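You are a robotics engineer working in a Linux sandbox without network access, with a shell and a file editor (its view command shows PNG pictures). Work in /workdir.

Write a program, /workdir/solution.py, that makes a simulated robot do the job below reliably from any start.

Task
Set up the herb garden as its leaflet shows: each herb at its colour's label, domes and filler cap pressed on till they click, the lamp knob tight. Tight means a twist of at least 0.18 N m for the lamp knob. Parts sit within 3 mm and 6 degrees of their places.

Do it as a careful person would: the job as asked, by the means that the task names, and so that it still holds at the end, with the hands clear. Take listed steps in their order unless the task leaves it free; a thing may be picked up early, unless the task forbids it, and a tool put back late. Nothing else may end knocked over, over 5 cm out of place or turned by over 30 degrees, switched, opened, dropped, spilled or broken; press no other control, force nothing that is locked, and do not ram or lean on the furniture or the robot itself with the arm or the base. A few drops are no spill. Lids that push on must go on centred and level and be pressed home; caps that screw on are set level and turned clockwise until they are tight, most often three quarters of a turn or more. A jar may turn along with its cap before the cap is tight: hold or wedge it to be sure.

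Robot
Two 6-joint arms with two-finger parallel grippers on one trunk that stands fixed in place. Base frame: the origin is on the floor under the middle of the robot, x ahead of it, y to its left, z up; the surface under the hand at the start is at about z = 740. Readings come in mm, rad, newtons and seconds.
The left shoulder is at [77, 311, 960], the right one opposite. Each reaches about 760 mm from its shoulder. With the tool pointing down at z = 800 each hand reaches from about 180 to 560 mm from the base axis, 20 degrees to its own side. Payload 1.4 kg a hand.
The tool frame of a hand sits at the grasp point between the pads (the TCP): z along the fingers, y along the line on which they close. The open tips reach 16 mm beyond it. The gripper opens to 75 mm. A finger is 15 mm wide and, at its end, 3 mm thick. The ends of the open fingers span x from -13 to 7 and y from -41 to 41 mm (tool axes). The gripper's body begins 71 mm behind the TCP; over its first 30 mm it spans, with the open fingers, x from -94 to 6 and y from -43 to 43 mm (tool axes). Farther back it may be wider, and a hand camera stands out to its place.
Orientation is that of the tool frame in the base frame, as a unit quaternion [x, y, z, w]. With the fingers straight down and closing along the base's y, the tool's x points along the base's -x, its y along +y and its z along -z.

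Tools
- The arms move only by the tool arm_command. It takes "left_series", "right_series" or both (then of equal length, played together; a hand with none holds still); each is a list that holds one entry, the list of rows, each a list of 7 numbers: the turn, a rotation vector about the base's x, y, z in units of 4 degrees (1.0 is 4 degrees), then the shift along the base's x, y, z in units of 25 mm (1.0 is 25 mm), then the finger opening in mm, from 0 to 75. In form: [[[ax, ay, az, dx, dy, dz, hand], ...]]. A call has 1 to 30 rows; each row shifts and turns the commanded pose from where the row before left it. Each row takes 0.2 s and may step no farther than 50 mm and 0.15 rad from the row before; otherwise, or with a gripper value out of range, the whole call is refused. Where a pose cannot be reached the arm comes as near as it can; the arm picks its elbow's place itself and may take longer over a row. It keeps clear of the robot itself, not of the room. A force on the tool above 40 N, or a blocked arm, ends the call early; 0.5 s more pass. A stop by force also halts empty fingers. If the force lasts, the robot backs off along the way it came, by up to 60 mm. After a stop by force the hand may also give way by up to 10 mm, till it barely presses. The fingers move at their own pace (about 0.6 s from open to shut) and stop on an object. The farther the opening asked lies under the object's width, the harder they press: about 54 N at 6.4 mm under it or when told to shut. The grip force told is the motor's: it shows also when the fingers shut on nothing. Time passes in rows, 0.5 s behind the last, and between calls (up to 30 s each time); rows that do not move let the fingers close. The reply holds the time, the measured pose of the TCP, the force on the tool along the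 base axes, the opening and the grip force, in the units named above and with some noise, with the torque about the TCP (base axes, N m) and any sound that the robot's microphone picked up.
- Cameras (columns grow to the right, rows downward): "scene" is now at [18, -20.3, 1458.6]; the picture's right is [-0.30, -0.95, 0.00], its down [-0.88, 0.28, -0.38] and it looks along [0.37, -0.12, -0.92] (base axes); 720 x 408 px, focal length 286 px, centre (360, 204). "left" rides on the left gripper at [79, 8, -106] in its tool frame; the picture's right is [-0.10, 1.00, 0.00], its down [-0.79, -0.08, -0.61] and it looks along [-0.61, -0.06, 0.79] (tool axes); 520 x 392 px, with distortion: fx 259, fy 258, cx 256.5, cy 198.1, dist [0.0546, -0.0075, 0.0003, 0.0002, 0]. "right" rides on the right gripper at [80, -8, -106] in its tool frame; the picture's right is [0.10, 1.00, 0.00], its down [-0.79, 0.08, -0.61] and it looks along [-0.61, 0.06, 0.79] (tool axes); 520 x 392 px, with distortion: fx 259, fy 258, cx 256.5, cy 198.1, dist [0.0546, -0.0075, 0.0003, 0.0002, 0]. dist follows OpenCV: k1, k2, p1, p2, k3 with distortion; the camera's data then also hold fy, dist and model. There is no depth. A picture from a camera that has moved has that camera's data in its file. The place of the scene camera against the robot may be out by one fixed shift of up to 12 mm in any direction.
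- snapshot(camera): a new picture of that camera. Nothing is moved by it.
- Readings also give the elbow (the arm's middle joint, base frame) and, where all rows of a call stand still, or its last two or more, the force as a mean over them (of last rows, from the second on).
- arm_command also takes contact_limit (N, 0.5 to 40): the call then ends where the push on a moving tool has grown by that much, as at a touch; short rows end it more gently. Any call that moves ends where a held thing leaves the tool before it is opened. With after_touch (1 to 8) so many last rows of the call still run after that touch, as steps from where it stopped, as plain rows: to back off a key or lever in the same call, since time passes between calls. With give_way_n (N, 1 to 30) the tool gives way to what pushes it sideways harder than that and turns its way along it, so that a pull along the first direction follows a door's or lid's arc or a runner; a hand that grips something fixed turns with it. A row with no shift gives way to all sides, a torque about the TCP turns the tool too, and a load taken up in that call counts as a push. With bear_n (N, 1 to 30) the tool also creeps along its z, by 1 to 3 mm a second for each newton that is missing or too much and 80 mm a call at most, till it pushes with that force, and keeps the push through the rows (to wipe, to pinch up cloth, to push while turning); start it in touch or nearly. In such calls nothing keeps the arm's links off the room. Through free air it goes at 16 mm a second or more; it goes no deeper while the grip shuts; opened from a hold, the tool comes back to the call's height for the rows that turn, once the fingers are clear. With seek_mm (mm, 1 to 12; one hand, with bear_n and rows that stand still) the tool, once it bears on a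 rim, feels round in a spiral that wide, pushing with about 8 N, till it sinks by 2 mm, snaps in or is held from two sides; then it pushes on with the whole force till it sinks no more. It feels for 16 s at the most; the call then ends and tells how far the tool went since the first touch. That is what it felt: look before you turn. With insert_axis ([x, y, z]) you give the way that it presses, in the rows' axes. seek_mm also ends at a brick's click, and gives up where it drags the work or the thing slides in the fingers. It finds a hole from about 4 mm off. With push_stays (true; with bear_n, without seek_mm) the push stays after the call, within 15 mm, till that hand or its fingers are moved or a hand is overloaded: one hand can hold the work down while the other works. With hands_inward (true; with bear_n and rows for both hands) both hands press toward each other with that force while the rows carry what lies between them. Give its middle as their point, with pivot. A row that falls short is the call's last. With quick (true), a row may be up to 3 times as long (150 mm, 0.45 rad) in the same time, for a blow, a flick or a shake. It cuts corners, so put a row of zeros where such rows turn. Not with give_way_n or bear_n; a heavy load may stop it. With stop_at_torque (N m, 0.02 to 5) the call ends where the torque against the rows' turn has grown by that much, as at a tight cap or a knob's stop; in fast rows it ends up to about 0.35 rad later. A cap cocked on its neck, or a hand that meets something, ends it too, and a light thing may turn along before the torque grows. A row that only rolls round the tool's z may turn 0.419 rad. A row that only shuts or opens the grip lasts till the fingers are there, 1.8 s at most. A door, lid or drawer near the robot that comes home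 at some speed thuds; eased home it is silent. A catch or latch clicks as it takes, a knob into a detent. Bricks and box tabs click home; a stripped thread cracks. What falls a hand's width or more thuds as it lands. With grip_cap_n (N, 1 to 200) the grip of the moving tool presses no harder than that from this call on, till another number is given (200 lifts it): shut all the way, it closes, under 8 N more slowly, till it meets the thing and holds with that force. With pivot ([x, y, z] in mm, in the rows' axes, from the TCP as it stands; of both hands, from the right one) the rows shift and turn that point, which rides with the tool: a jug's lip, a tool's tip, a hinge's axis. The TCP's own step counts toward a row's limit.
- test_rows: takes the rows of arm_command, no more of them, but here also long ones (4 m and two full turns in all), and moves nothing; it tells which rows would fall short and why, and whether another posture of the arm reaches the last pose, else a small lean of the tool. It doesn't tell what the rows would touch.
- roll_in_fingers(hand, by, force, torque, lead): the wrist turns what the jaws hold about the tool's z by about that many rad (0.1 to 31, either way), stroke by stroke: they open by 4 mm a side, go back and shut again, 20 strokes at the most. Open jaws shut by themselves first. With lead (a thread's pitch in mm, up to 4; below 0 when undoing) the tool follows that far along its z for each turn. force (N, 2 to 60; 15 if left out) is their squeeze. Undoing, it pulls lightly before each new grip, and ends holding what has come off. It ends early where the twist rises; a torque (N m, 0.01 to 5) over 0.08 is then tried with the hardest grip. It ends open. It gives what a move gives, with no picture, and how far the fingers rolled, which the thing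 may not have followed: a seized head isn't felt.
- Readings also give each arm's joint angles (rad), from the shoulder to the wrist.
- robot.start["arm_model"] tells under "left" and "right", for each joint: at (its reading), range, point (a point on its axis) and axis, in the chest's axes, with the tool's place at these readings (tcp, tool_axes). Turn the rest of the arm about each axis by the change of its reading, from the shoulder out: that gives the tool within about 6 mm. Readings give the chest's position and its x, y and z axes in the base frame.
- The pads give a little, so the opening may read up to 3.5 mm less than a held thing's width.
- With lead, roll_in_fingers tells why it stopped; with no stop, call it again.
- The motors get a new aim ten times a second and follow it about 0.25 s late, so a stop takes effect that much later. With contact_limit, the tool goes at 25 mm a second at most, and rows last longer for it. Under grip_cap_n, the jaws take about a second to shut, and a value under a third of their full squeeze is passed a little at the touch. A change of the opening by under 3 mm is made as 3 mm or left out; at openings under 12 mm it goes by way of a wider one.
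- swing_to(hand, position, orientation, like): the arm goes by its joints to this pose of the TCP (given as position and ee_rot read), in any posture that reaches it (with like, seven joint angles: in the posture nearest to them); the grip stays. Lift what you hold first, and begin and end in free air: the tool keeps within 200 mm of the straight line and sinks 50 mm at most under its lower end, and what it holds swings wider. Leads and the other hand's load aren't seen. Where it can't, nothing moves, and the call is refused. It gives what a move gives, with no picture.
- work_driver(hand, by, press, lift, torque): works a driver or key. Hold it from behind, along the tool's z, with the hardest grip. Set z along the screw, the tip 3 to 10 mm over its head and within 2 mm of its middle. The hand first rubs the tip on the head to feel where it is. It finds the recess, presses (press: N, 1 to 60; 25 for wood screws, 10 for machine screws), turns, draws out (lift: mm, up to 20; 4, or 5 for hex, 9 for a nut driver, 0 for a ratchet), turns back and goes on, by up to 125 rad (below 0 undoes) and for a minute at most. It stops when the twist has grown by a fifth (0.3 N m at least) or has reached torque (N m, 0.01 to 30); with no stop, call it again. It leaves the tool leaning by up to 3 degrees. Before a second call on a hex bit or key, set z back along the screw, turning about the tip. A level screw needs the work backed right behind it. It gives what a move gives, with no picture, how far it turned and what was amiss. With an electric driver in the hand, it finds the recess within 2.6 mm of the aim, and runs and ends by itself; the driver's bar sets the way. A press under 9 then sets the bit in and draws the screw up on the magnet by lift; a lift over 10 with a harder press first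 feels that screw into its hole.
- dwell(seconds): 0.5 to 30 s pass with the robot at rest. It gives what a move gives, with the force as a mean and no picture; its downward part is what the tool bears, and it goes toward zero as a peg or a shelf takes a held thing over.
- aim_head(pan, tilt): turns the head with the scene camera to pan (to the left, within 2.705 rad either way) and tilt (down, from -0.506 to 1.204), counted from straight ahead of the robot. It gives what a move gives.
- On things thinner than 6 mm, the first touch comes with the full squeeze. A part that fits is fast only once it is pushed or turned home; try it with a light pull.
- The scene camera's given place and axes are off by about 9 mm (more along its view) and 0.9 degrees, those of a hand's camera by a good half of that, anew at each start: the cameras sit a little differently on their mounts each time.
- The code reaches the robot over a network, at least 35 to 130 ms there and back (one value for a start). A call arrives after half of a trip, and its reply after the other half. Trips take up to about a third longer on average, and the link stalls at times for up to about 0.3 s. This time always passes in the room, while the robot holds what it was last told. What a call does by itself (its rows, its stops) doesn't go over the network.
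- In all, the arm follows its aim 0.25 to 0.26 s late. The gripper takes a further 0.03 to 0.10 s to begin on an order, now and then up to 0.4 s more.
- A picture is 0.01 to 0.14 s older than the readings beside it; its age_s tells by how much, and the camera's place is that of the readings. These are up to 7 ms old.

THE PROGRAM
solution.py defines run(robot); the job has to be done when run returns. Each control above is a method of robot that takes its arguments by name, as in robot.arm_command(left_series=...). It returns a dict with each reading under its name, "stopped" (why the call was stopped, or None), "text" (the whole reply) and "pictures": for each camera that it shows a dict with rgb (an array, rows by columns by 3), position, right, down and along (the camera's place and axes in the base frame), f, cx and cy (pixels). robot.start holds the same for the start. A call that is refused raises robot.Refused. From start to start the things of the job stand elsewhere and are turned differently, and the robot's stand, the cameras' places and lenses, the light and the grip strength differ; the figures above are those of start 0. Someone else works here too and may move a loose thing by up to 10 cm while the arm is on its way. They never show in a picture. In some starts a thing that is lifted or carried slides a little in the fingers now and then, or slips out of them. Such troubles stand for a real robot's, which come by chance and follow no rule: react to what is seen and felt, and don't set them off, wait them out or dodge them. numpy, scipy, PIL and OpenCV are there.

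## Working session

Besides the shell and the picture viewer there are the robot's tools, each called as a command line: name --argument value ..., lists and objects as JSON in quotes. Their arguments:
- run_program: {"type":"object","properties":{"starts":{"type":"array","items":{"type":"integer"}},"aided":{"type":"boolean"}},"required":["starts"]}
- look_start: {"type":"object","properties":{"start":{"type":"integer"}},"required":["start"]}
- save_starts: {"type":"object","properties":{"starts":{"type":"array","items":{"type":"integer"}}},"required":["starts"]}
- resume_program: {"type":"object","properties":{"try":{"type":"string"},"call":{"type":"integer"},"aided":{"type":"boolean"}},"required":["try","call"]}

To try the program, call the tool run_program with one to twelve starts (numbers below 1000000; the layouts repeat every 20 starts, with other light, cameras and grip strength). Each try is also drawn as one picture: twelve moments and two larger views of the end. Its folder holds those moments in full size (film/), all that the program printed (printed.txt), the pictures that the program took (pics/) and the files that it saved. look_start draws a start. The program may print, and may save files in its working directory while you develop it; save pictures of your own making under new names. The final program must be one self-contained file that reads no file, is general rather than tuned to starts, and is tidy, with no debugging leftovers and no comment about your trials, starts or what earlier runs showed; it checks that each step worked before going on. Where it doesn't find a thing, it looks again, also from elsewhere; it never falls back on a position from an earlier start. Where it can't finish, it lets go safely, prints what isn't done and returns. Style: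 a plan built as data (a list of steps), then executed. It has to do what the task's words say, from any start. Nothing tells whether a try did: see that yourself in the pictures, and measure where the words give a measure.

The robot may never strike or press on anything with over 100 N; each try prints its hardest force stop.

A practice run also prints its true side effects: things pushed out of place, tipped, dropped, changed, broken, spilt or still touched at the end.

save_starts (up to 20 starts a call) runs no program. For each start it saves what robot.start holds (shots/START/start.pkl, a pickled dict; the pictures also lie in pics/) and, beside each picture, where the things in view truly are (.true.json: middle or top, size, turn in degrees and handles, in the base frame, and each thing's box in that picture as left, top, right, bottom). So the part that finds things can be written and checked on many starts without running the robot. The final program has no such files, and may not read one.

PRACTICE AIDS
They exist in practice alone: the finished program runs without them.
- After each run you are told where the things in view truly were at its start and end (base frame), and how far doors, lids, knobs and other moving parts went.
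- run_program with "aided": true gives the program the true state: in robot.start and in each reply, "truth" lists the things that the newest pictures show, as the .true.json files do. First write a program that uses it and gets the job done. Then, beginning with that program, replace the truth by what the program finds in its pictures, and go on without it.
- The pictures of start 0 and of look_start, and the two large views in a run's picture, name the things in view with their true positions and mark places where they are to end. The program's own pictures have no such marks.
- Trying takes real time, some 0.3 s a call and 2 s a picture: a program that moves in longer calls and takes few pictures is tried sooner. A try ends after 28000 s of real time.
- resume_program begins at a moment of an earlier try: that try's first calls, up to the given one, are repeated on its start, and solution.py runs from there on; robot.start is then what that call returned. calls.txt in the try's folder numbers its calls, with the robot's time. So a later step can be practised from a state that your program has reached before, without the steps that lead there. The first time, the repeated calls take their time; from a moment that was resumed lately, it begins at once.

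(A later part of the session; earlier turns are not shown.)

```bash
cd /workdir; cat src/d_sight.py src/e_arm.py
```

```text
from b_kit import *

# ---------------------------------------------------------------- fitting outlines to a picture

PRIOR = 1.5                                               # what a pose's spread counts for beside one clear edge point


def loose(shift, rise, lean, yaw):
    """How far a pose may be out: mm along the table and upright, degrees about a level and the upright axis."""
    return np.diag(np.r_[shift, shift, rise, np.radians([lean, lean, yaw])])


class Outline:
    """The edges of some things that a picture should show; screens only hide them. Once the things are nearly
    placed, the colours of bare metal and of the background are taken from the picture.
    A row holds: the thing's number, a point and its edge's direction, the contrast across it, and which way is outward."""

    def __init__(self, picture, things, screens=(), placed=False):
        self.picture, self.things = picture, things
        eye, parts = picture.pose[:3, 3], []
        for k, thing in enumerate(things):
            edge, along = thing.shape.outline(carry(inverse(thing.pose), eye), picture.focal[0], 2.5)
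            a, b = thing.shape.points[thing.shape.ends[edge]].transpose(1, 0, 2)
            parts.append(np.c_[np.full(len(edge), k), a + (b - a) * along[:, None], unit(b - a), np.zeros((len(edge), 5))])
        self.rows = np.vstack(parts)
        local = carry(inverse(picture.pose), self.lines()[0])
        self.rows = self.rows[picture.inside(picture.pixels(local)) & (np.abs(local[:, :2]).max(1) < 1.5 * local[:, 2] - 20)]
        if not len(self.rows):
            return
        points, pixels, normals = self.lines()
        rays = picture.rays(np.r_[pixels + 0.5 * normals, pixels - 0.5 * normals])
        solid = [(thing.shape, thing.pose) for thing in [*things, *screens]]
        depth, colour, owner = (a.reshape((2, -1) + a.shape[1:]) for a in cast(solid, eye, rays))
        if placed:
            beyond = picture.sample(np.stack([pixels + 3.5 * normals, pixels - 3.5 * normals]))
            unknown = np.array([shape.shiny for shape, _ in solid] + [True])[owner]
            colour = np.where(unknown[..., None], beyond[..., :3], colour)
        glass = np.array([shape.clear for shape, _ in solid] + [False])[owner]
        self.rows[:, 7:10] = (colour[0] - colour[1]) * ~glass.any(0)[:, None]
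        self.rows[:, 10] = 60.0 * (1 * glass[0] - glass[1]) * (owner.min(0) < 0)
        self.rows[:, 11] = (1 * (owner[1] == self.owner) - (owner[0] == self.owner)) * (0.5 + glass.any(0))
        clear = depth.max(0) > np.linalg.norm(points - eye, axis=1) - 3
        screened = np.any((owner >= len(things)) & (depth < np.linalg.norm(points - eye, axis=1) + 3), 0)
        self.rows = self.rows[clear & ~screened & (np.linalg.norm(self.rows[:, 7:11], axis=1) > 12)]

    @property
    def owner(self):
        return self.rows[:, 0].astype(int)

    def lines(self):
        """Where the samples are now: in space, in the picture, and the normals of their edges there."""
        T = np.array([thing.pose for thing in self.things])[self.owner]
        points = np.einsum("nij,nj->ni", T[:, :3, :3], self.rows[:, 1:4]) + T[:, :3, 3]
        pixels = self.picture.project(points)
        ahead = self.picture.project(points + 0.1 * np.einsum("nij,nj->ni", T[:, :3, :3], self.rows[:, 4:7]))
        return points, pixels, unit(ahead - pixels)[:, ::-1] * [1, -1]

    def measure(self, reach):
        """Per sample: the offset of the likeliest edge, and its weight."""
        return self.picture.edges(*self.lines()[1:], self.rows[:, 7:11], reach)

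    def motions(self, freedoms):
        """How each sample moves in the picture with each of the freedoms' steps."""
        points, pixels, _ = self.lines()
        slope = np.stack([self.picture.project(points + 0.01 * e) - pixels for e in np.eye(3)], -1) / 0.01
        columns = []
        for free in freedoms:
            sign = np.array([thing in free.group for thing in self.things], float)[self.owner] - (self.picture in free.group)
            columns.append(sign[:, None, None] * np.dstack([slope, np.cross((points - free.centre)[:, None], slope)]) @ free.spread)
        return np.dstack(columns)

    def agreement(self):
        """Per thing: the share of its samples that lie on an edge, and their number."""
        if not len(self.rows):
            return {thing: (0.0, 0) for thing in self.things}
        offset, weight = self.measure(2)
        strength = np.minimum(np.linalg.norm(self.rows[:, 7:11], axis=1), 80)
        hit = (np.abs(offset) < 1.1) * np.minimum(weight / np.minimum(strength / 130, 0.5), 1)
        good, total, count = (np.bincount(self.owner, w, len(self.things)) for w in (hit * strength, strength, None))
        return {thing: (good[k] / max(total[k], 1), count[k]) for k, thing in enumerate(self.things)}


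def share_of(shares, things, most=np.inf):
    """How well some things show together, each counting for so many points at most; and at how many points."""
    share, count = np.transpose([shares[thing] for thing in things])
    count = np.minimum(count, most)
    return share @ count / max(count.sum(), 1), count.sum()


def move(group, change):
    for member in group:
        member.pose = change @ member.pose


def put(group, poses):
    for member, T in zip(group, poses):
        member.pose = T


class Freedom:
    """Things and pictures that may move as one, turning about a centre; moved counts in units of the spread."""

    def __init__(self, group, spread, centre=None):
        self.group, self.spread, self.moved = group, spread, np.zeros(6)
        self.centre = group[0].middle if centre is None else centre

    def go(self, moved):
        was, now = (nudged(pose(self.centre), self.spread @ step) for step in (self.moved, moved))
        move(self.group, now @ inverse(was))
        self.moved = moved


def fit(views, freedoms, *stages, placed=True):
    """Lays things' outlines on the edges in some views (picture, things, screens), and tells how the last view agrees.
    Each stage draws the outlines anew and lists how far off edges are sought. Things may look a little swollen or shrunk."""
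    for reaches in stages:
        outlines = [Outline(*view, placed) for view in views]
        swell = block_diag(*[outline.rows[:, 11:] * np.eye(len(outline.things))[outline.owner] for outline in outlines])
        swell = swell[:, swell.any(0)]
        for reach in reaches if len(swell) > 5 else ():
            seen = [outline for outline in outlines if len(outline.rows)]
            offset, weight = np.hstack([outline.measure(reach) for outline in seen])
            J = np.c_[np.vstack([np.einsum("ni,nik->nk", outline.lines()[2], outline.motions(freedoms)) for outline in seen]), swell]
            moved, step = np.concatenate([free.moved for free in freedoms] + [np.zeros(swell.shape[1])]), np.zeros(J.shape[1])
            for _ in range(5):
                trust = weight / (1 + ((offset - J @ step) / (0.3 * reach)) ** 2)
                step = np.linalg.solve(J.T @ (J * trust[:, None]) + PRIOR * np.eye(len(step)), J.T @ (trust * offset) - PRIOR * moved)
            for k, free in enumerate(freedoms):
                free.go((moved + step)[6 * k:6 * k + 6])
    return outlines[-1].agreement()


def scatter(view, free, width):
    """Tries thousands of moves of a freedom, so many spreads wide and then ever closer round the best, for the one
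    that lays most samples on edges."""
    outline = Outline(*view)
    if len(outline.rows) < 12:
        return
    draw, picture = np.random.default_rng(0), outline.picture
    chance = np.bincount(outline.owner)[outline.owner] ** -0.5
    use = draw.choice(len(chance), min(len(chance), 160), replace=False, p=chance / chance.sum())
    pixels, normals = (a[use, None] for a in outline.lines()[1:])
    motions, contrast, elite = outline.motions([free])[use], unit(outline.rows[use, 7:11]), np.zeros((1, 6))
    for count, size, blur in ((6000, 1, 2), (2000, 0.35, 1.6), (1500, 0.15, 1.2), (1000, 0.06, 1)):
        tries = np.r_[elite, elite[draw.integers(len(elite), size=count)] + draw.normal(0, width * size, (count, 6))]
        at, soft = pixels + (motions @ (tries - free.moved).T).swapaxes(1, 2), picture.blurred(blur)
        change = picture.sample(at + 1.4 * blur * normals, soft) - picture.sample(at - 1.4 * blur * normals, soft)
        merit = np.tanh(np.einsum("nkc,nc->nk", change, contrast) / 30).mean(0) - 0.015 * np.linalg.norm(tries, axis=1) / width
        elite = tries[np.argsort(-merit)[:12]]
    free.go(elite[0])


def refit(view, free, widths, bonus=0.0, least=0.0):
    """Searches ever wider till the view agrees well, and keeps what agrees best for how far it moves things.
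    A move has to gain the bonus, and to reach the least share. Tells the agreement."""
    start, shares = free.moved, Outline(*view, True).agreement()
    rated = [(max(share_of(shares, view[1], 200)[0] + bonus, least), (start, shares))]
    for width in widths:
        if max(merit for merit, _ in rated) < 0.7:
            free.go(start)
            if width:
                scatter(view, free, width)
            shares = fit([view], [free], (3, 3) if width else (5, 4), (3, 2))
            rated.append((share_of(shares, view[1], 200)[0] - min(0.02 * np.linalg.norm(free.moved), 0.3), (free.moved, shares)))
    moved, shares = best(rated)
    free.go(moved)
    return shares


# ---------------------------------------------------------------- searching a picture

@functools.lru_cache(maxsize=None)
def template(shape, azimuth, elevation):
    """Points on a shape and just outside its outline as seen from that side (degrees), the shape's hues there,
    and what each point counts for when it shows that hue."""
    right, up, back = (about("z", azimuth + 90) @ about("x", 90 - elevation)).T
    flat = (shape.points - shape.middle) @ np.c_[right, up]
    low, high = flat.min(0), flat.max(0)
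    margin = 3 + 0.1 * (high - low).min()
    counts = np.round(np.sqrt(260 * (high - low + 2 * margin) / (high - low + 2 * margin)[::-1])).astype(int)
    u, v = np.meshgrid(*map(np.linspace, low - margin, high + margin, counts))
    board = shape.middle + u.reshape(-1, 1) * right + v.reshape(-1, 1) * up
    eye = shape.middle + 600 * back
    rays = unit(board - eye)
    depth, colour, owner = cast([(shape, np.eye(4))], eye, rays)
    on = owner == 0
    distance = np.linalg.norm(board[~on, None] - board[on], axis=2)
    rim = np.abs(distance.min(1) - margin) < 0.6 * margin
    shades = hues(np.r_[colour[on], colour[on][distance[rim].argmin(1)]])
    worth = 1.05 - kinship(hues(MAT), shades)
    worth[:on.sum()] /= worth[:on.sum()].sum()
    worth[on.sum():] /= -worth[on.sum():].sum() / 0.8
    return np.r_[(eye + rays * depth[:, None])[on], board[~on][rim]], shades, worth


def likeness(picture, shape, poses, blur):
    """How well the picture's colours show the shape at each of these poses (1 at best)."""
    view = unit(np.einsum("nji,nj->ni", poses[:, :3, :3], picture.pose[:3, 3] - poses[:, :3, 3]) - shape.middle)
    sides = np.round(np.degrees(np.c_[np.arctan2(view[:, 1], view[:, 0]) / 20, np.arcsin(view[:, 2]) / 12])).astype(int)
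    local, soft, score = inverse(picture.pose) @ poses, hues(picture.blurred(blur)), np.zeros(len(poses))
    for side in np.unique(sides, axis=0):
        use = np.flatnonzero(np.all(sides == side, 1))
        points, shades, worth = template(shape, 20 * side[0], 12 * side[1])
        pixels = picture.pixels((points @ local[use, :3, :3].swapaxes(1, 2) + local[use, None, :3, 3]).astype(np.float32))
        score[use] = np.where(picture.inside(pixels, 0), kinship(picture.sample(pixels, soft), shades), 0.3) @ worth
    return score


def search(picture, shape, folds, stance, low, high, wanted, ground=None):
    """The likeliest poses of a shape that rests in `stance` somewhere between the corners low and high.
    ground tells how much higher it would rest at each of some poses."""
    girth = np.ptp(carry(stance, shape.points)[:, :2], axis=0).min()
    step, turn = 2 + min(girth / 5, 12), np.radians(min(30, 1500 / shape.radius))
    eye = picture.pose[:3, 3]
    yaws = np.arange(0, 2 * np.pi / folds, turn) if folds else [0]
    grid = np.stack(np.meshgrid(np.arange(low[0], high[0], step), np.arange(low[1], high[1], step), yaws), -1).reshape(-1, 3)

    def poses(places):
        T = np.tile(np.eye(4), (len(places), 1, 1))
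        yaw = places[:, 2] if folds else np.arctan2(eye[1] - places[:, 1], eye[0] - places[:, 0])
        T[:, :2, 3], T[:, :3, :3] = places[:, :2], Rotation.from_rotvec(yaw[:, None] * UP).as_matrix()
        T = T @ stance
        T[:, 2, 3] += ground(T) if ground else 0
        return T

    middles = carry(inverse(picture.pose), (poses(grid) @ np.r_[shape.middle, 1])[:, :3])
    seen = picture.inside(picture.pixels(middles)) & (np.abs(middles[:, :2]).max(1) < 1.5 * middles[:, 2] - 30)
    if not seen.any():
        return []
    grid, scale = grid[seen], picture.focal[0] / np.median(middles[seen, 2])
    peaks = []
    for place in grid[np.argsort(-likeness(picture, shape, poses(grid), 0.15 * step * scale))[:2000]]:
        if len(peaks) < 2 * wanted + 6 and all(np.hypot(*(place - other)[:2]) > 1.5 * step or abs(place[2] - other[2]) > 1.5 * turn for other in peaks):
            peaks.append(place)
    peaks = np.array(peaks)
    pattern = np.stack(np.meshgrid([0, -step, step], [0, -step, step], [0, -turn, turn] if folds else [0]), -1).reshape(-1, 3)
    for size in (0.6, 0.4, 0.25, 0.12):
        near = peaks[:, None] + size * pattern
        score = likeness(picture, shape, poses(near.reshape(-1, 3)), 0).reshape(len(peaks), -1)
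        peaks = near[np.arange(len(peaks)), score.argmax(1)]
    return sorted(zip(score.max(1), poses(peaks)), key=lambda found: -found[0])
from c_chain import *

# ---------------------------------------------------------------- moving a soft arm

STIFFNESS = np.array([80.0, 80, 80, 10, 10, 10])          # N m per rad
SLACK = np.array([4.8, 14.4, 5.5, 3.8, 4, 3.6]) / 1000    # rad by which a joint trails its aim
PLAY = np.array([2, 0.9, 0, 0, 0.5, 0.4]) / 1000          # rad by which it trails its reading
BENT = 0.5                                                # rad at the elbow: a straighter arm is unsteady
FLAWS = np.diag(np.repeat([0.03, 3, 0.02, 3], [6, 3, 3, 3]))
BULK = np.array([(82, 0, -109, 1), (0, 0, -190, 1)])      # camera and wrist, which keep off the robot's trunk
UNSTEADY = np.diag(np.repeat([0.9, 0.004], 3))            # what steady flaws leave unexplained of the tool's pose


class Trouble(Exception):
    """A step did not go as it should."""


class Stopped(Trouble):
    """The robot ended a move early."""


class Arm:
    """Poses are true ones. They come from the joints by a chain whose flaws are learnt from the hand's camera,
    plus the error that the last picture still showed."""

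    def __init__(self, robot, side):
        self.robot, self.side, self.sign = robot, side, 1 if side == "left" else -1
        self.chain, self.ideal, self.doubt = Chain(robot.start, side), Chain(robot.start, side), FLAWS ** 2
        self.q = self.ideal.rest
        self.error, self.way, self.sag = np.zeros((3, 6))
        self.read(robot.start)
        self.aim, self.opening = self.told, 75
        self.mount = inverse(self.pose) @ Picture(robot.start["pictures"][side]).told
        self.held = self.grasp = self.span = None
        self.heard = ""

    def read(self, reply):
        angles = np.array(reply[self.side + "_joint angles"])[self.chain.real]
        self.q = np.clip(self.q, angles - PLAY, angles + PLAY)
        self.told = pose(reply[self.side + "_position"], Rotation.from_quat(reply[self.side + "_ee_rot"]).as_matrix())
        self.width, self.force = reply[self.side + "_grip_width"], np.array(reply[self.side + "_contact_force"])
        self.torque = np.array(reply[self.side + "_ft_torque"])

    @property
    def pose(self):
        return nudged(self.chain.forward(self.q)[0], self.error)

    def spread(self):
        """How far the tool's pose may be out."""
        slopes = self.chain.bending(self.q)
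        return np.linalg.cholesky(slopes @ self.doubt @ slopes.T + UNSTEADY ** 2)

    def learn(self, q, true_pose):
        """Takes in where the tool was seen at these joint angles; a surprise counts for less."""
        slopes, miss = self.chain.bending(q), between(self.chain.forward(q)[0], true_pose)
        known = slopes @ self.doubt @ slopes.T
        surprise = miss @ np.linalg.solve(known + UNSTEADY ** 2, miss)
        gain = self.doubt @ slopes.T @ np.linalg.inv(known + UNSTEADY ** 2 * (1 + surprise / 3))
        self.chain.bend(gain @ miss)
        self.doubt = self.doubt - gain @ slopes @ self.doubt + (FLAWS / 300) ** 2

    def correct(self, true_pose):
        self.learn(self.q, true_pose)
        self.error = between(self.chain.forward(self.q)[0], true_pose)

    def as_read(self, poses):
        poses = np.array(poses)
        poses[..., :3, 3] -= self.error[:3]
        poses[..., :3, :3] = spin(-self.error[3:]) @ poses[..., :3, :3]
        return poses

    def reaches(self, poses, spare=0):
        """Which of these poses are in reach, with so many mm to spare."""
        poses = self.as_read(poses)
        bulk = poses @ BULK.T
        free = np.all((bulk[..., 0, :] > 195) | (np.abs(bulk[..., 1, :]) > 230), -1)
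        poses[..., :2, 3] += spare * unit(poses[..., :2, 3] - self.chain.points[0, :2])
        q, miss = self.chain.solve(poses, self.chain.rest)
        play = np.minimum(q - self.chain.low, self.chain.high - q).min(-1)
        return free & (miss < 0.5) & (play > 0.005 * spare) & (q[..., 2] > BENT)

    def leaning(self, poses):
        """The poses, leant back toward the shoulder as far as it takes to reach them."""
        leans = np.radians(np.arange(0, 36, 3))
        axes = [np.cross(np.r_[unit(T[:2, 3] - self.chain.points[0, :2]), 0], UP) for T in poses]
        tries = np.array([[nudged(T, np.r_[0, 0, 0, lean * axis]) for lean in leans] for T, axis in zip(poses, axes)])
        least = self.reaches(tries.reshape(-1, 4, 4), 4).reshape(len(poses), -1).argmax(1)
        eased = np.max(least - np.abs(np.subtract.outer(range(len(poses)), range(len(poses)))), 1)
        return list(tries[np.arange(len(poses)), eased])

    def play(self, aims, rest=1, **options):
        """Commands these poses one after the other."""
        rows = []
        for aim in aims:
            step = between(self.aim, aim)
            n = int(max(np.linalg.norm(step[:3]) / 48, np.linalg.norm(step[3:]) / 0.145)) + 1
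            rows += [[*(np.degrees(step[3:]) / 4 / n).tolist(), *(step[:3] / 25 / n).tolist(), float(self.opening)]] * n
            self.aim = aim
        rows += [[0.0] * 6 + [float(self.opening)]] * rest
        for first in range(0, len(rows), 30):
            reply = self.robot.arm_command(**{self.side + "_series": [rows[first:first + 30]]}, **options)
            self.read(reply)
            self.heard += reply["text"]
            if reply["stopped"]:
                self.aim = self.told
            if self.held:
                self.keep(reply["stopped"] or "")
            if reply["stopped"]:
                raise Stopped(f"the {self.side} arm stopped: {reply['stopped']}")

    def keep(self, stop):
        """Carries the held thing along, unless it has slipped out."""
        thing = self.held
        thing.pose = self.pose @ self.grasp
        if "left the tool" in stop or self.width < self.span - 6:
            self.held, thing.lost = None, True
            raise Trouble(f"the {thing.name} has slipped out of the fingers")

    def follow(self, poses, loads=None, rest=1, **options):
        """One pose a row, each joint led by its friction; loads are what the tool is to exert (N, N m)."""
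        self.error = self.error * np.exp(-(apart(self.pose, poses[-1]) / 80) ** 2)
        path, miss = self.chain.solve(self.as_read(poses), self.q)
        if miss.max() > 3:
            raise Trouble(f"the {self.side} arm does not reach")
        aims, turning = [], self.q.copy()
        for k, q in enumerate(path):
            ahead = path[min(k + 1, len(path) - 1)] - turning
            moves = np.abs(ahead) > 0.0008
            self.way, turning = np.where(moves, np.sign(ahead), self.way), np.where(moves, q, turning)
            aims.append(q + self.way * SLACK)
            if loads is not None:
                aims[-1] += (loads[k] * np.repeat([0.001, 1], 3)) @ self.chain.forward(path[k])[1] / STIFFNESS
        self.play([nudged(aim, self.sag) for aim in self.ideal.forward(np.array(aims))[0]], rest, **options)
        return between(*self.ideal.forward(np.array([self.q, path[-1]]))[0])

    def line(self, goal, pace):
        """Poses on the straight way to the goal, at most `pace` mm apart, easing in at the end."""
        start = self.pose
        step = between(start, goal)
        n = int(max(np.linalg.norm(step[:3]), 250 * np.linalg.norm(step[3:])) / pace * 1.4) + 1
        return [nudged(start, step * (1 - (1 - k / n) ** 1.4)) for k in range(1, n + 1)]

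    def glide(self, poses):
        """Follows poses through free air, and learns from where the tool comes to rest."""
        most = np.repeat([4, 0.016], 3)
        self.sag = np.clip(self.sag + 0.3 * np.clip(self.follow(poses), -most, most), -4 * most, 4 * most)

    def settle(self, goal, within, pace=12, point=(0, 0, 0), tries=3):
        """Goes to the goal, till the given point of the tool is within so many mm of its place."""
        for _ in range(tries):
            miss = carry(self.pose, point) - carry(goal, point)
            if np.hypot(*miss[:2]) < within and abs(miss[2]) < 0.6 + within and np.linalg.norm(between(self.pose, goal)[3:]) < 0.01 + 0.01 * within:
                break
            self.glide(self.line(goal, pace))

    def fingers(self, opening, squeeze=None):
        self.opening = opening
        self.play([], 2, **({"grip_cap_n": squeeze} if squeeze else {}))
```

```bash
cd /workdir; cat src/f_bench.py
```

```text
from d_sight import *
from e_arm import *

# ---------------------------------------------------------------- what stands where

REGION = np.array([(300.0, -420), (690, 420)])
HEAD_VIEWS = [(0, 0.95), (0.35, 1.15), (-0.35, 1.15)]
HAND_VIEWS = [((350, 200, 245), 0, 12, 0), ((380, 230, 175), 0, 8, 75), ((470, 220, 200), 0, 15, 30), ((420, 190, 190), -65, 10, 50)]
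PARKED = (300, 370, 275)
SLIDE = np.diag([1, 0.4, 3, *np.radians([1.0, 4.0, 1.0])])     # how a part may shift between fingers that close along y


class Bench:
    """The things on the table, kept up from pictures."""

    def __init__(self, robot):
        self.robot, self.things, self.level = robot, [], TABLE
        self.arms = [Arm(robot, side) for side in ("left", "right")]
        self.herbs = self.extent = self.home = self.site = self.picture = None
        self.chance = np.random.default_rng(0)

    def named(self, name):
        return [thing for thing in self.things if thing.name == name]

    def one(self, name):
        return self.named(name)[0]

    def group(self, thing):
        """The thing and all that is built onto it."""
        return [thing] + [member for other in self.things if other.host is thing for member in self.group(other)]

    def standing(self, but=()):
        return [thing for thing in self.things if not (thing.lost or thing in but or any(thing is arm.held for arm in self.arms))]

    def idle(self):
        return [arm for arm in self.arms if not arm.held]

    def nearest(self, place):
        return min(self.idle(), key=lambda arm: abs(place[1] - arm.chain.points[0, 1]))

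    def hush(self):
        for arm in self.arms:
            arm.heard = ""

    def clicked(self):
        return any("snap" in arm.heard for arm in self.arms)

    def snap(self, camera):
        reply = self.robot.snapshot(camera=camera)
        for arm in self.arms:
            arm.heard += reply["text"]
        self.picture = Picture(reply["pictures"][camera])
        return self.picture

    def spot(self, arm, place, yaw=0, tilt=0):
        """The tool's pose at a place given for the left hand, as a height over the table."""
        return pose(np.multiply(place, (1, arm.sign, 1)) + self.level * UP, pointing(yaw * arm.sign, tilt))

    def find(self, picture, name, region, known, screens=(), wanted=1):
        """Upright things of this name in the picture that aren't among the known ones, the clearest first."""
        kind, rated = KIT[name], []
        for shape in [kind.shape] + [MAST_IN_STAND] * (name == "mast"):
            for score, T in search(picture, shape, kind.folds, pose(self.level * UP), *region, wanted + 1):
                thing = Thing(name, T, shape)
                if score > 0.2 and not any(other.covers(thing) for other in known if other.kind.count):
                    free = Freedom([thing], loose(4, 0, 0, 8 * bool(kind.folds)))
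                    share, count = fit([(picture, [thing], screens)], [free], (5, 3), (2, 2), placed=False)[thing]
                    rated.append((score + share * count / (count + 4), Thing(name, thing.pose)))
        found = []
        for merit, thing in sorted(rated, key=lambda pair: -pair[0]):
            if merit > 0.9 and len(found) < wanted and not any(other.covers(thing) for other in found):
                found.append(thing)
        return found

    def lacking(self):
        return [name for name, kind in KIT.items() if len(self.named(name)) < kind.count]

    def gather(self, picture, screens=()):
        """Adds the parts that are still lacking."""
        for name in self.lacking():
            for thing in self.find(picture, name, REGION, self.things, screens, KIT[name].count - len(self.named(name))):
                self.things.append(thing)
                if name in STANDS_IN:
                    thing.stand = Thing(STANDS_IN[name], thing.pose)
                    self.things.append(thing.stand)

    def calibrate(self, arm, shots):
        """Finds how the camera sits on the hand, from the fingers in these (picture, opening)."""
        views = [(picture, [Thing("finger", pose((0, side * width / 2, 0)), FINGERS[side]) for side in (1, -1)],
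                  [Thing("hand", np.eye(4), BODY)]) for picture, width in shots]
        pictures = [picture for picture, _ in shots]
        for picture in pictures:
            picture.pose = arm.mount
        mount = Freedom(pictures, loose(4, 4, 0.5, 0.5), arm.mount[:3, 3])
        scatter(views[0], mount, 1)
        fit(views, [mount], (6, 5, 4), (3, 2, 2), placed=False)
        arm.mount = pictures[0].pose

    def adjust(self, views):
        """Sets the cameras and the things right together."""
        stands = [thing.stand for thing in self.things]
        groups = [[thing] + [thing.stand] * bool(thing.stand) for thing in self.things if thing not in stands]
        fit(views, [Freedom([picture, *hand], loose(8, 8, 2, 2), picture.pose[:3, 3]) for picture, _, hand in views]
            + [Freedom(group, loose(6, 0, 0, 4 * bool(group[0].kind.folds))) for group in groups], (5, 4, 3), (3, 2, 2))
        points = np.vstack([carry(thing.pose, thing.shape.points) for thing in self.things if thing.kind.count])
        self.extent = np.array([points.min(0), points.max(0)])[:, :2]

    def add_mat(self, views):
        """Takes the rim of the mat, on whose middle the kit lies, as a landmark if it shows."""
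        mat, rated = Thing("mat", np.eye(4)), []
        views = [(picture, [mat], self.things + hand) for picture, _, hand in views]
        for offset in itertools.product((-7, 3), repeat=2):
            mat.pose = pose((*self.extent.mean(0) + offset, self.level), about("z", yaw_of(self.one("tank").pose)))
            fit(views, [Freedom([mat], loose(5, 0, 0, 2))], (6, 5, 4), (3, 2))
            merit = np.mean([np.prod(Outline(*view, True).agreement()[mat]) for view in views])
            rated.append((merit, mat.pose))
        mat.pose = best(rated)
        print("  mat", [round(m) for m, _ in rated])
        if max(merit for merit, _ in rated) > 30:
            self.things.append(mat)

    def survey(self):
        """Finds all the parts, how the hands' cameras sit, and how the arms err."""
        for arm in self.arms:
            arm.glide(arm.line(self.spot(arm, PARKED), 35))
        for pan, tilt in HEAD_VIEWS:
            self.robot.aim_head(pan=pan, tilt=tilt)
            scene = self.snap("scene")
            if self.things:
                refit((scene, self.things, []), Freedom([scene], loose(5, 5, 1, 1), scene.pose[:3, 3]), (0, 1))
            self.gather(scene)
            if not self.lacking():
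                break
        if len(self.things) < 3:
            raise Trouble("the kit is not to be seen")
        views, stops = [(scene, self.things, [])], []
        for arm in self.arms:
            shots = []
            for place, yaw, tilt, opening in HAND_VIEWS:
                arm.opening = opening
                arm.glide(arm.leaning(arm.line(self.spot(arm, place, yaw, tilt), 35)))
                arm.fingers(opening)
                shots.append((self.snap(arm.side), arm.width, arm.q, arm.pose))
            arm.glide(arm.line(self.spot(arm, PARKED), 35))
            self.calibrate(arm, [shot[:2] for shot in shots])
            for picture, width, q, tool in shots:
                picture.pose, hand = tool @ arm.mount, hand_parts(tool, width)
                shares = refit((picture, self.things, hand), Freedom([picture, *hand], loose(8, 8, 2.5, 2.5), picture.pose[:3, 3]), (1, 1.5, 2))
                print("  view", round(share_of(shares, self.things, 200)[0], 2), between(tool, picture.pose @ inverse(arm.mount)) * np.repeat([1, 57], 3))
                self.gather(picture, hand)
                views.append((picture, self.things, hand))
                stops.append((arm, q, tool, picture))
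        if self.lacking():
            raise Trouble("not found: " + ", ".join(self.lacking()))
        self.adjust(views)
        self.add_mat(views)
        self.adjust(views)
        self.read_labels(scene)
        shift = np.mean([between(picture.pose @ inverse(arm.mount), tool)[:3] for arm, _, tool, picture in stops], 0)
        move(self.things, pose(shift))
        self.level, self.extent = self.level + shift[2], self.extent + shift[:2]
        for arm, q, _, picture in stops:
            arm.learn(q, pose(shift) @ picture.pose @ inverse(arm.mount))
        self.home = self.one("tank").pose
        self.site = pose(self.one("deck").pose[:3, 3] + (4, 0, 0), self.home[:3, :3])

    def read_labels(self, picture):
        """Which herb belongs in which hole."""
        deck = self.one("deck")
        spots = np.array([(x + dx, y + dy, DECK_TOP) for x, y in LABELS for dx in (-2, 0, 2) for dy in range(-15, 16, 3)])
        seen = hues(picture.sample(picture.project(carry(deck.pose, spots)))).reshape(len(LABELS), -1, 3)[..., 1:].mean(1)
        seen = unit(seen - hues(GREY)[1:])
        self.herbs = max(itertools.permutations(HERBS),
                         key=lambda order: np.sum(seen * unit(hues([HERBS[herb] for herb in order])[:, 1:] - hues(GREY)[1:])))
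        deck.shape = Shape(deck_solids(self.herbs))

    def freedom(self, thing):
        """How a thing that is in focus may be out."""
        turn = 1.5 * bool(thing.kind.folds or not thing.upright)
        if thing.in_stand:
            return Freedom([thing], loose(0.5, 0, 0.3, turn), thing.pose[:3, 3])
        play = 0.5 * bool(thing.host or abs(thing.pose[2, 3] - self.level) > 1)
        return Freedom(self.group(thing), loose(1.5, play, play, turn))

    def find_again(self, thing, screens, share):
        """Looks round a thing that shows badly, and moves it to where it shows clearly better."""
        group, was = self.group(thing), thing.pose
        others = self.standing(group)
        view, rated = (self.picture, group, others + screens), [(max(0.6, share + 0.3), was)]

        def weigh(shares):
            share, count = share_of(shares, group)
            rated.append((share * (count > 20), thing.pose))

        if not thing.in_stand:
            weigh(refit(view, Freedom(group, loose(4, 0, 0, 4 * bool(thing.kind.folds))), (0, 2)))
        for found in self.find(self.picture, thing.name, np.clip(was[:2, 3] + [[-130], [130]], *REGION), others, screens):
            if not (thing.stand and np.linalg.norm(between(thing.stand.pose, found.pose)[:3]) < 25):
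                turn = yaw_of(was) - yaw_of(found.pose)
                move(group, found.pose @ pose(turn=about("z", (turn, 0, 180 * round(turn / 180))[thing.kind.folds])) @ inverse(thing.pose))
                weigh(fit([view], [self.freedom(thing)], (3, 2)))
        move(group, best(rated) @ inverse(thing.pose))
        if apart(was, thing.pose) > 1: print("  moved", thing.name, round(share, 2), [round(float(m), 2) for m, _ in rated], between(was, thing.pose)[:3])

    def align(self, arm, hand, landmarks, focus, placed):
        """Sets the hand right by the landmarks, then all that its picture shows together."""
        picture, things, held = self.picture, self.standing(), [arm.held] if arm.held else []
        camera = Freedom([picture, *hand, *held], arm.spread(), arm.pose[:3, 3])
        refit((picture, landmarks, self.standing(landmarks) + hand + held), camera, (0, 1.5, 4), -0.15)
        shares, freedoms = Outline(picture, things, hand + held, True).agreement(), []
        for thing in (thing for thing in things if not thing.host and thing is not placed):
            share, count = share_of(shares, self.group(thing))
            if thing.kind.count and (share < 0.5 and count > 8 if thing is focus else share < 0.2 and count > 30):
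                self.find_again(thing, hand + held, share)
            if thing is not focus and count > 8:
                freedoms.append(Freedom(self.group(thing), loose(0.5, 0, 0, 0.3 * bool(thing.kind.folds))))
        sought = [self.freedom(focus)] if focus else []
        sought += [Freedom([placed], loose(0.5, 2, 1.5, 2 * bool(placed.kind.folds)))] if placed else []
        shares = fit([(picture, things + held, hand)], [camera, *sought, *freedoms], (4, 3, 2, 2))
        for free in freedoms:
            free.go(0.2 * free.moved)
        return shares

    def look(self, arm, focus=None, placed=None):
        """Sets the arm, what it holds and the thing in focus right by a picture from the hand; a part just placed
        may lie any way. Tells how well each thing shows, and at how many points."""
        picture, things, held = self.snap(arm.side), self.standing(), [arm.held] if arm.held else []
        picture.pose, hand = arm.pose @ arm.mount, hand_parts(arm.pose, arm.width)
        movers, rated = [picture, *hand, *held, *things], []
        were = [mover.pose for mover in movers]
        for doubted in ([], self.group(focus)) if focus else [[]]:
            put(movers, were)
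            shares = self.align(arm, hand, self.standing(doubted), focus, placed)
            rated.append((share_of(shares, things, 200)[0], (shares, [mover.pose for mover in movers])))
            if rated[0][0] > 0.68:
                break
        shares, poses = best(rated)
        if share_of(shares, things, 200)[0] < 0.3:
            put(movers, were)
            return shares
        put(movers, poses)
        arm.correct(picture.pose @ inverse(arm.mount))
        if held and not arm.held.shape.clear:
            slide = Freedom(held, np.kron(np.eye(2), about("z", yaw_of(arm.pose))) @ SLIDE, carry(arm.pose, PAD))
            refit((picture, held, things + hand), slide, (0, 2), 0.15, 0.55)
            arm.grasp = inverse(arm.pose) @ arm.held.pose
        return shares
```

```bash
cd /workdir; cat src/g_way.py
```

```text
from f_bench import *

# ---------------------------------------------------------------- keeping clear

class Relief:
    """How high things stand over the bench, each widened by some margins. Round the kit other things may stand."""
    CELL, CORNER, CELLS, MARGINS = 2.0, np.array([120.0, -560]), (360, 560), np.array([0, 2, 4, 6, 10, 16])

    def __init__(self, bench, without=()):
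        x, y = np.indices(self.CELLS) * self.CELL + self.CORNER[:, None, None]
        low, high = bench.extent
        aside = np.clip(2 * (np.maximum(y - high[1], low[1] - y) - 25), 0, 110)
        height = (bench.level + np.where(x > high[0] + 50, 290, aside)).astype(np.float32)
        tops = []
        for thing in bench.things:
            if not (thing.lost or thing in without):
                upward = thing.shape.normals @ thing.pose[2, :3] > 0.2
                tops += list(carry(thing.pose, thing.shape.points)[thing.shape.faces[upward]])
        built = np.zeros_like(height)
        for face in sorted(tops, key=lambda face: face[:, 2].max()):
            cells = np.round((face[:, :2] - self.CORNER) / self.CELL).astype(np.int32)
            cv2.fillConvexPoly(built, cells[:, ::-1].copy(), float(face[:, 2].max()))
        discs = [cv2.getStructuringElement(cv2.MORPH_ELLIPSE, (margin + 1, margin + 1)) for margin in self.MARGINS]
        self.heights = np.dstack([cv2.dilate(np.maximum(height, built), disc) for disc in discs])

    def under(self, poses, points):
        """The height of each point at each pose, and the widened heights under it."""
        poses = np.asarray(poses, np.float32)
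        at = points.astype(np.float32) @ poses[:, :3, :3].swapaxes(1, 2) + poses[:, None, :3, 3]
        cells = np.clip(np.round((at[..., :2] - self.CORNER) / self.CELL).astype(int), 0, np.subtract(self.CELLS, 1))
        return at[..., 2], self.heights[cells[..., 0], cells[..., 1]]

    def room(self, poses, points, landing):
        """How many mm the points keep clear at each pose. What lies just under the landing ones is harmless."""
        rooms = []
        for some in np.array_split(poses, len(poses) * len(points) // 10 ** 6 + 1):
            z, heights = self.under(some, points)
            heights -= 8 * ((heights < z.min(1)[:, None, None]) & np.reshape(landing, (-1, 1)))
            rooms.append(np.minimum(z[..., None] - heights, self.MARGINS).max(2).min(1))
        return np.concatenate(rooms)

    def lift(self, poses, points):
        """How much higher each pose has to be to keep well clear."""
        z, heights = self.under(poses, points)
        return np.maximum((heights[..., -1] - z).max(1) + self.MARGINS[-1], 0)

    def ground(self, poses, shape):
        """How much higher than on the mat a shape comes to rest at each pose."""
        z, heights = self.under(poses, shape.middle + 0.8 * (shape.skin(shape.radius / 3) - shape.middle))
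        return (heights[..., 0] - z).max(1) + z.min(1) - self.heights.min()


def travel(bench, arm, goal):
    """Up, over all that is in the way, and to the goal or as low over it as keeps well clear."""
    points = hand_points(max(arm.width, arm.opening))
    if arm.held:
        points = np.r_[points, carry(arm.grasp, arm.held.shape.skin(8))]
    start, relief = arm.pose, Relief(bench, [arm.held])
    step = between(start, goal)
    shares = np.linspace(0, 1, int(max(np.linalg.norm(step[:2]), 200 * np.linalg.norm(step[3:])) / 10) + 2)
    way = [blend(start, goal, share) for share in shares]
    z = np.array([T[2, 3] for T in way])
    safe = maximum_filter1d(z + relief.lift(way, points) - step[2] * shares, 5) + step[2] * shares
    safe = np.minimum(np.maximum.accumulate(safe), np.maximum.accumulate(safe[::-1])[::-1])
    corners = [start] + [raised(T, height) for T, height in zip(way, safe - z)]
    steps = np.array([between(a, b) for a, b in zip(corners, corners[1:])])
    length = np.r_[0, np.cumsum(np.linalg.norm(steps * [1, 1, 1.5, 250, 250, 250], axis=1) + 1e-6)]
    n = int(length[-1] / (20 if arm.held else 28) * 1.25) + 2
    time = np.arange(1, n + 1) / n
    marks = np.interp(length[-1] * (time - 0.1 * np.sin(2 * np.pi * time)), length, np.arange(len(length)) - 1e-9)
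    arm.glide(arm.leaning([nudged(corners[int(mark)], steps[int(mark)] * (mark - int(mark))) for mark in marks]))


def park(bench, arm):
    if np.linalg.norm(between(arm.pose, bench.spot(arm, PARKED))[:3]) > 60:
        travel(bench, arm, bench.spot(arm, PARKED))


def only(bench, arm):
    """Gets the other hand out of the way."""
    for other in bench.idle():
        if other is not arm:
            park(bench, other)


# ---------------------------------------------------------------- choosing grasps and places

TILTS, YAWS = np.arange(0, 46, 3), np.arange(-90, 91, 15)


@dataclasses.dataclass
class Grasp:
    """An arm, its tool's pose on a thing, the thing's width there, and the pose to which the arm can bring it."""
    arm: Arm
    tool: np.ndarray
    width: float
    goal: np.ndarray = None


def lowest_tip(turn):
    return min(TIPS, key=lambda corner: corner @ turn[2, :3])


def gripping(tips, yaw, tilt):
    """The tool in a part's frame: the pads on its upright axis, the fingertips down to that height."""
    turn = pointing(yaw, tilt)
    return pose([*-(turn @ PAD)[:2], tips - turn[2] @ lowest_tip(turn)], turn)


def strain(arm, relief, tools, width, lift):
    """What speaks against each of these poses: being out of reach, or close to things."""
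    tools, points = np.array(tools), hand_points(width)
    cost, good = np.full(len(tools), np.inf), arm.reaches(tools, 12) & arm.reaches(raised(tools, lift), 6)
    if good.any():
        room = relief.room(tools[good], points, points[:, 2] > -25)
        facing = np.degrees(np.arctan2(*(tools[good, :2, 3] - arm.chain.points[0, :2]).T[::-1]))
        twist = np.abs((np.array([yaw_of(T) for T in tools[good]]) - facing / 2 + 180) % 360 - 180)
        cost[good] = np.where(room > 1, 60 / np.maximum(room, 1) + 0.04 * twist, np.inf)
    return cost


def choose_grasp(bench, thing, goal, rise):
    """The best grasp to bring an upright thing to its goal, which is turned to suit if the thing is round; or None."""
    kind, relief, rated = thing.kind, Relief(bench, [thing]), [(-np.inf, None)]
    turns = (0, 180) if kind.folds else YAWS - yaw_of(thing.pose)
    holds = [(yaw + turn, width) for yaw, width in kind.widths.items() for turn in turns]
    tools = np.array([[pose((kind.hold, 0, 0)) @ gripping(kind.tips, yaw, tilt) for tilt in TILTS] for yaw, _ in holds])
    if kind.folds != 1:
        turn = yaw_of(inverse(goal) @ thing.pose)
        goal = goal @ pose(turn=about("z", 180 * round(turn / 180) if kind.folds else turn))
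    for arm in bench.idle():
        taking, leaving = np.zeros((2, len(holds), len(TILTS)))
        for k, (_, width) in enumerate(holds):
            taking[k] = strain(arm, relief, thing.pose @ tools[k], width + 16, 40)
            leaving[k] = strain(arm, relief, goal @ tools[k], width + 8, rise)
        cost = taking[:, None] + leaving + 0.25 * np.abs(TILTS - 8)
        for i, j, k in np.argwhere(cost < np.inf):
            turn = holds[j][0] - holds[i][0]
            if not kind.folds or turn % (360 / kind.folds) == 0:
                rated.append((-cost[i, j, k], Grasp(arm, tools[i, k], holds[i][1], goal @ pose(turn=about("z", turn)))))
    return best(rated)


def any_grips(thing, T):
    """(tool, width) in a thing's frame for the ways to take it where it lies anyhow at T: across it, or by its ends."""
    kind, grips = thing.kind, []
    turns = (0, 180) if kind.folds else np.degrees(np.arctan2(T[2, 1], T[2, 0])) + np.arange(0, 360, 20)
    lines = [(about("z", yaw + turn)[:, 1], min(kind.tips + 7, kind.height - 4), width) for yaw, width in kind.widths.items() for turn in turns]
    lines += [(sign * UP, kind.height / 2, kind.height) for sign in (1, -1) if kind.height < 60]
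    floor = T[2, 3] - thing.shape.depth(T) + 2.5
    for line, height, width in lines:
        x, y, z = T[:3, :3] @ line
        for tilt in range(-45, 51, 5) if abs(z) < 0.4 else ():
            turn = about("z", np.degrees(np.arctan2(-x, y))) @ about("x", np.degrees(np.arcsin(z))) @ pointing(0, tilt)
            tool = pose(carry(T, (kind.hold, 0, height)) - turn @ PAD, turn)
            lowest = carry(tool, lowest_tip(tool))[2] - abs(z) * (width / 2 + 8)
            grips.append((inverse(T) @ raised(tool, max(floor - lowest, 0)), width))
    return grips


def any_grasps(bench, relief, thing):
    """(cost, grasp) for the grips that a hand can have on a thing where it lies, the best first."""
    found = []
    for arm in bench.idle():
        for width, grips in itertools.groupby(any_grips(thing, thing.pose), lambda grip: grip[1]):
            tools = np.array([tool for tool, _ in grips])
            costs = strain(arm, relief, thing.pose @ tools, width + 12, 40) + 10 * (1 + (thing.pose @ tools)[:, 2, 2])
            found += [(cost, Grasp(arm, tool, width)) for cost, tool in zip(costs, tools) if cost < np.inf]
    return sorted(found, key=lambda pair: pair[0])


def free_places(bench, relief, thing, grasp, turn):
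    """The costs and poses of places where a thing so held can be left, turned so but for its yaw."""
    low, high = bench.extent
    draws = bench.chance.uniform([*low, 0], [*high, 360], (2500, 3))
    places = np.array([pose((x, y, bench.level + thing.shape.depth(turn)), about("z", yaw) @ turn) for x, y, yaw in draws])
    plans = (places[:, :2, :3] @ thing.shape.points.T + places[:, :2, 3:]).swapaxes(1, 2)
    room = relief.room(raised(places, 8), thing.shape.skin(8), True) * np.all((plans > low) & (plans < high), (1, 2))
    places, costs = places[room > 5], 60 / room[room > 5]
    costs = costs + strain(grasp.arm, relief, places @ grasp.tool, grasp.width + 11, 30) if len(places) else costs
    return costs[costs < np.inf], places[costs < np.inf]


def righting(bench, relief, thing, places):
    """What it costs to take a thing up from each of these places, all alike but for their yaw, so that it can be set upright."""
    costs = np.full(len(places), 100.0)
    for (tool, width), arm in itertools.product(any_grips(thing, places[0]), bench.idle()):
        if abs((places[0] @ tool)[2, 1]) < 0.1 and abs(tool[2, 1]) < 0.1 and abs(tilt_of(tool) - 4) < 34 + 0.3 * thing.kind.tips + thing.kind.steady:
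            costs = np.minimum(costs, strain(arm, relief, places @ tool, width + 12, 40))
    return costs


def choose_turn(bench, thing):
    """The best grasp to set a thing that lies badly upright, else to lay it where it can be set upright next."""
    relief = Relief(bench, [thing])
    moves = [(cost + 0.2 * abs(tilt), grasp, pointing(0, tilt) @ grasp.tool[:3, :3].T)
             for cost, grasp in any_grasps(bench, relief, thing) for tilt in range(-60, 71, 5)]
    for lean, within in ((0, thing.kind.steady), (90, 22), (lean_of(thing.pose), 10)):
        rated, tried = [], set()
        for cost, grasp, turn in sorted(moves, key=lambda move: move[0] + 0.7 * abs(lean_of(move[2]) - lean)):
            sort = (grasp.arm, *np.round(6 * np.r_[turn[2, 2], (turn @ grasp.tool[:3, :3])[2]]))
            if abs(lean_of(turn) - lean) < within and sort not in tried and len(rated) < 4 and len(tried) < 16:
                tried.add(sort)
                costs, places = free_places(bench, relief, thing, grasp, turn)
                if len(places):
                    costs = costs + cost + 0.7 * abs(lean_of(turn) - lean) + (righting(bench, relief, thing, places) if lean else 0)
                    rated.append((-costs.min(), dataclasses.replace(grasp, goal=places[costs.argmin()])))
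        if rated:
            return best(rated)
    raise Trouble(f"no hand can take the {thing.name} where it lies")
```

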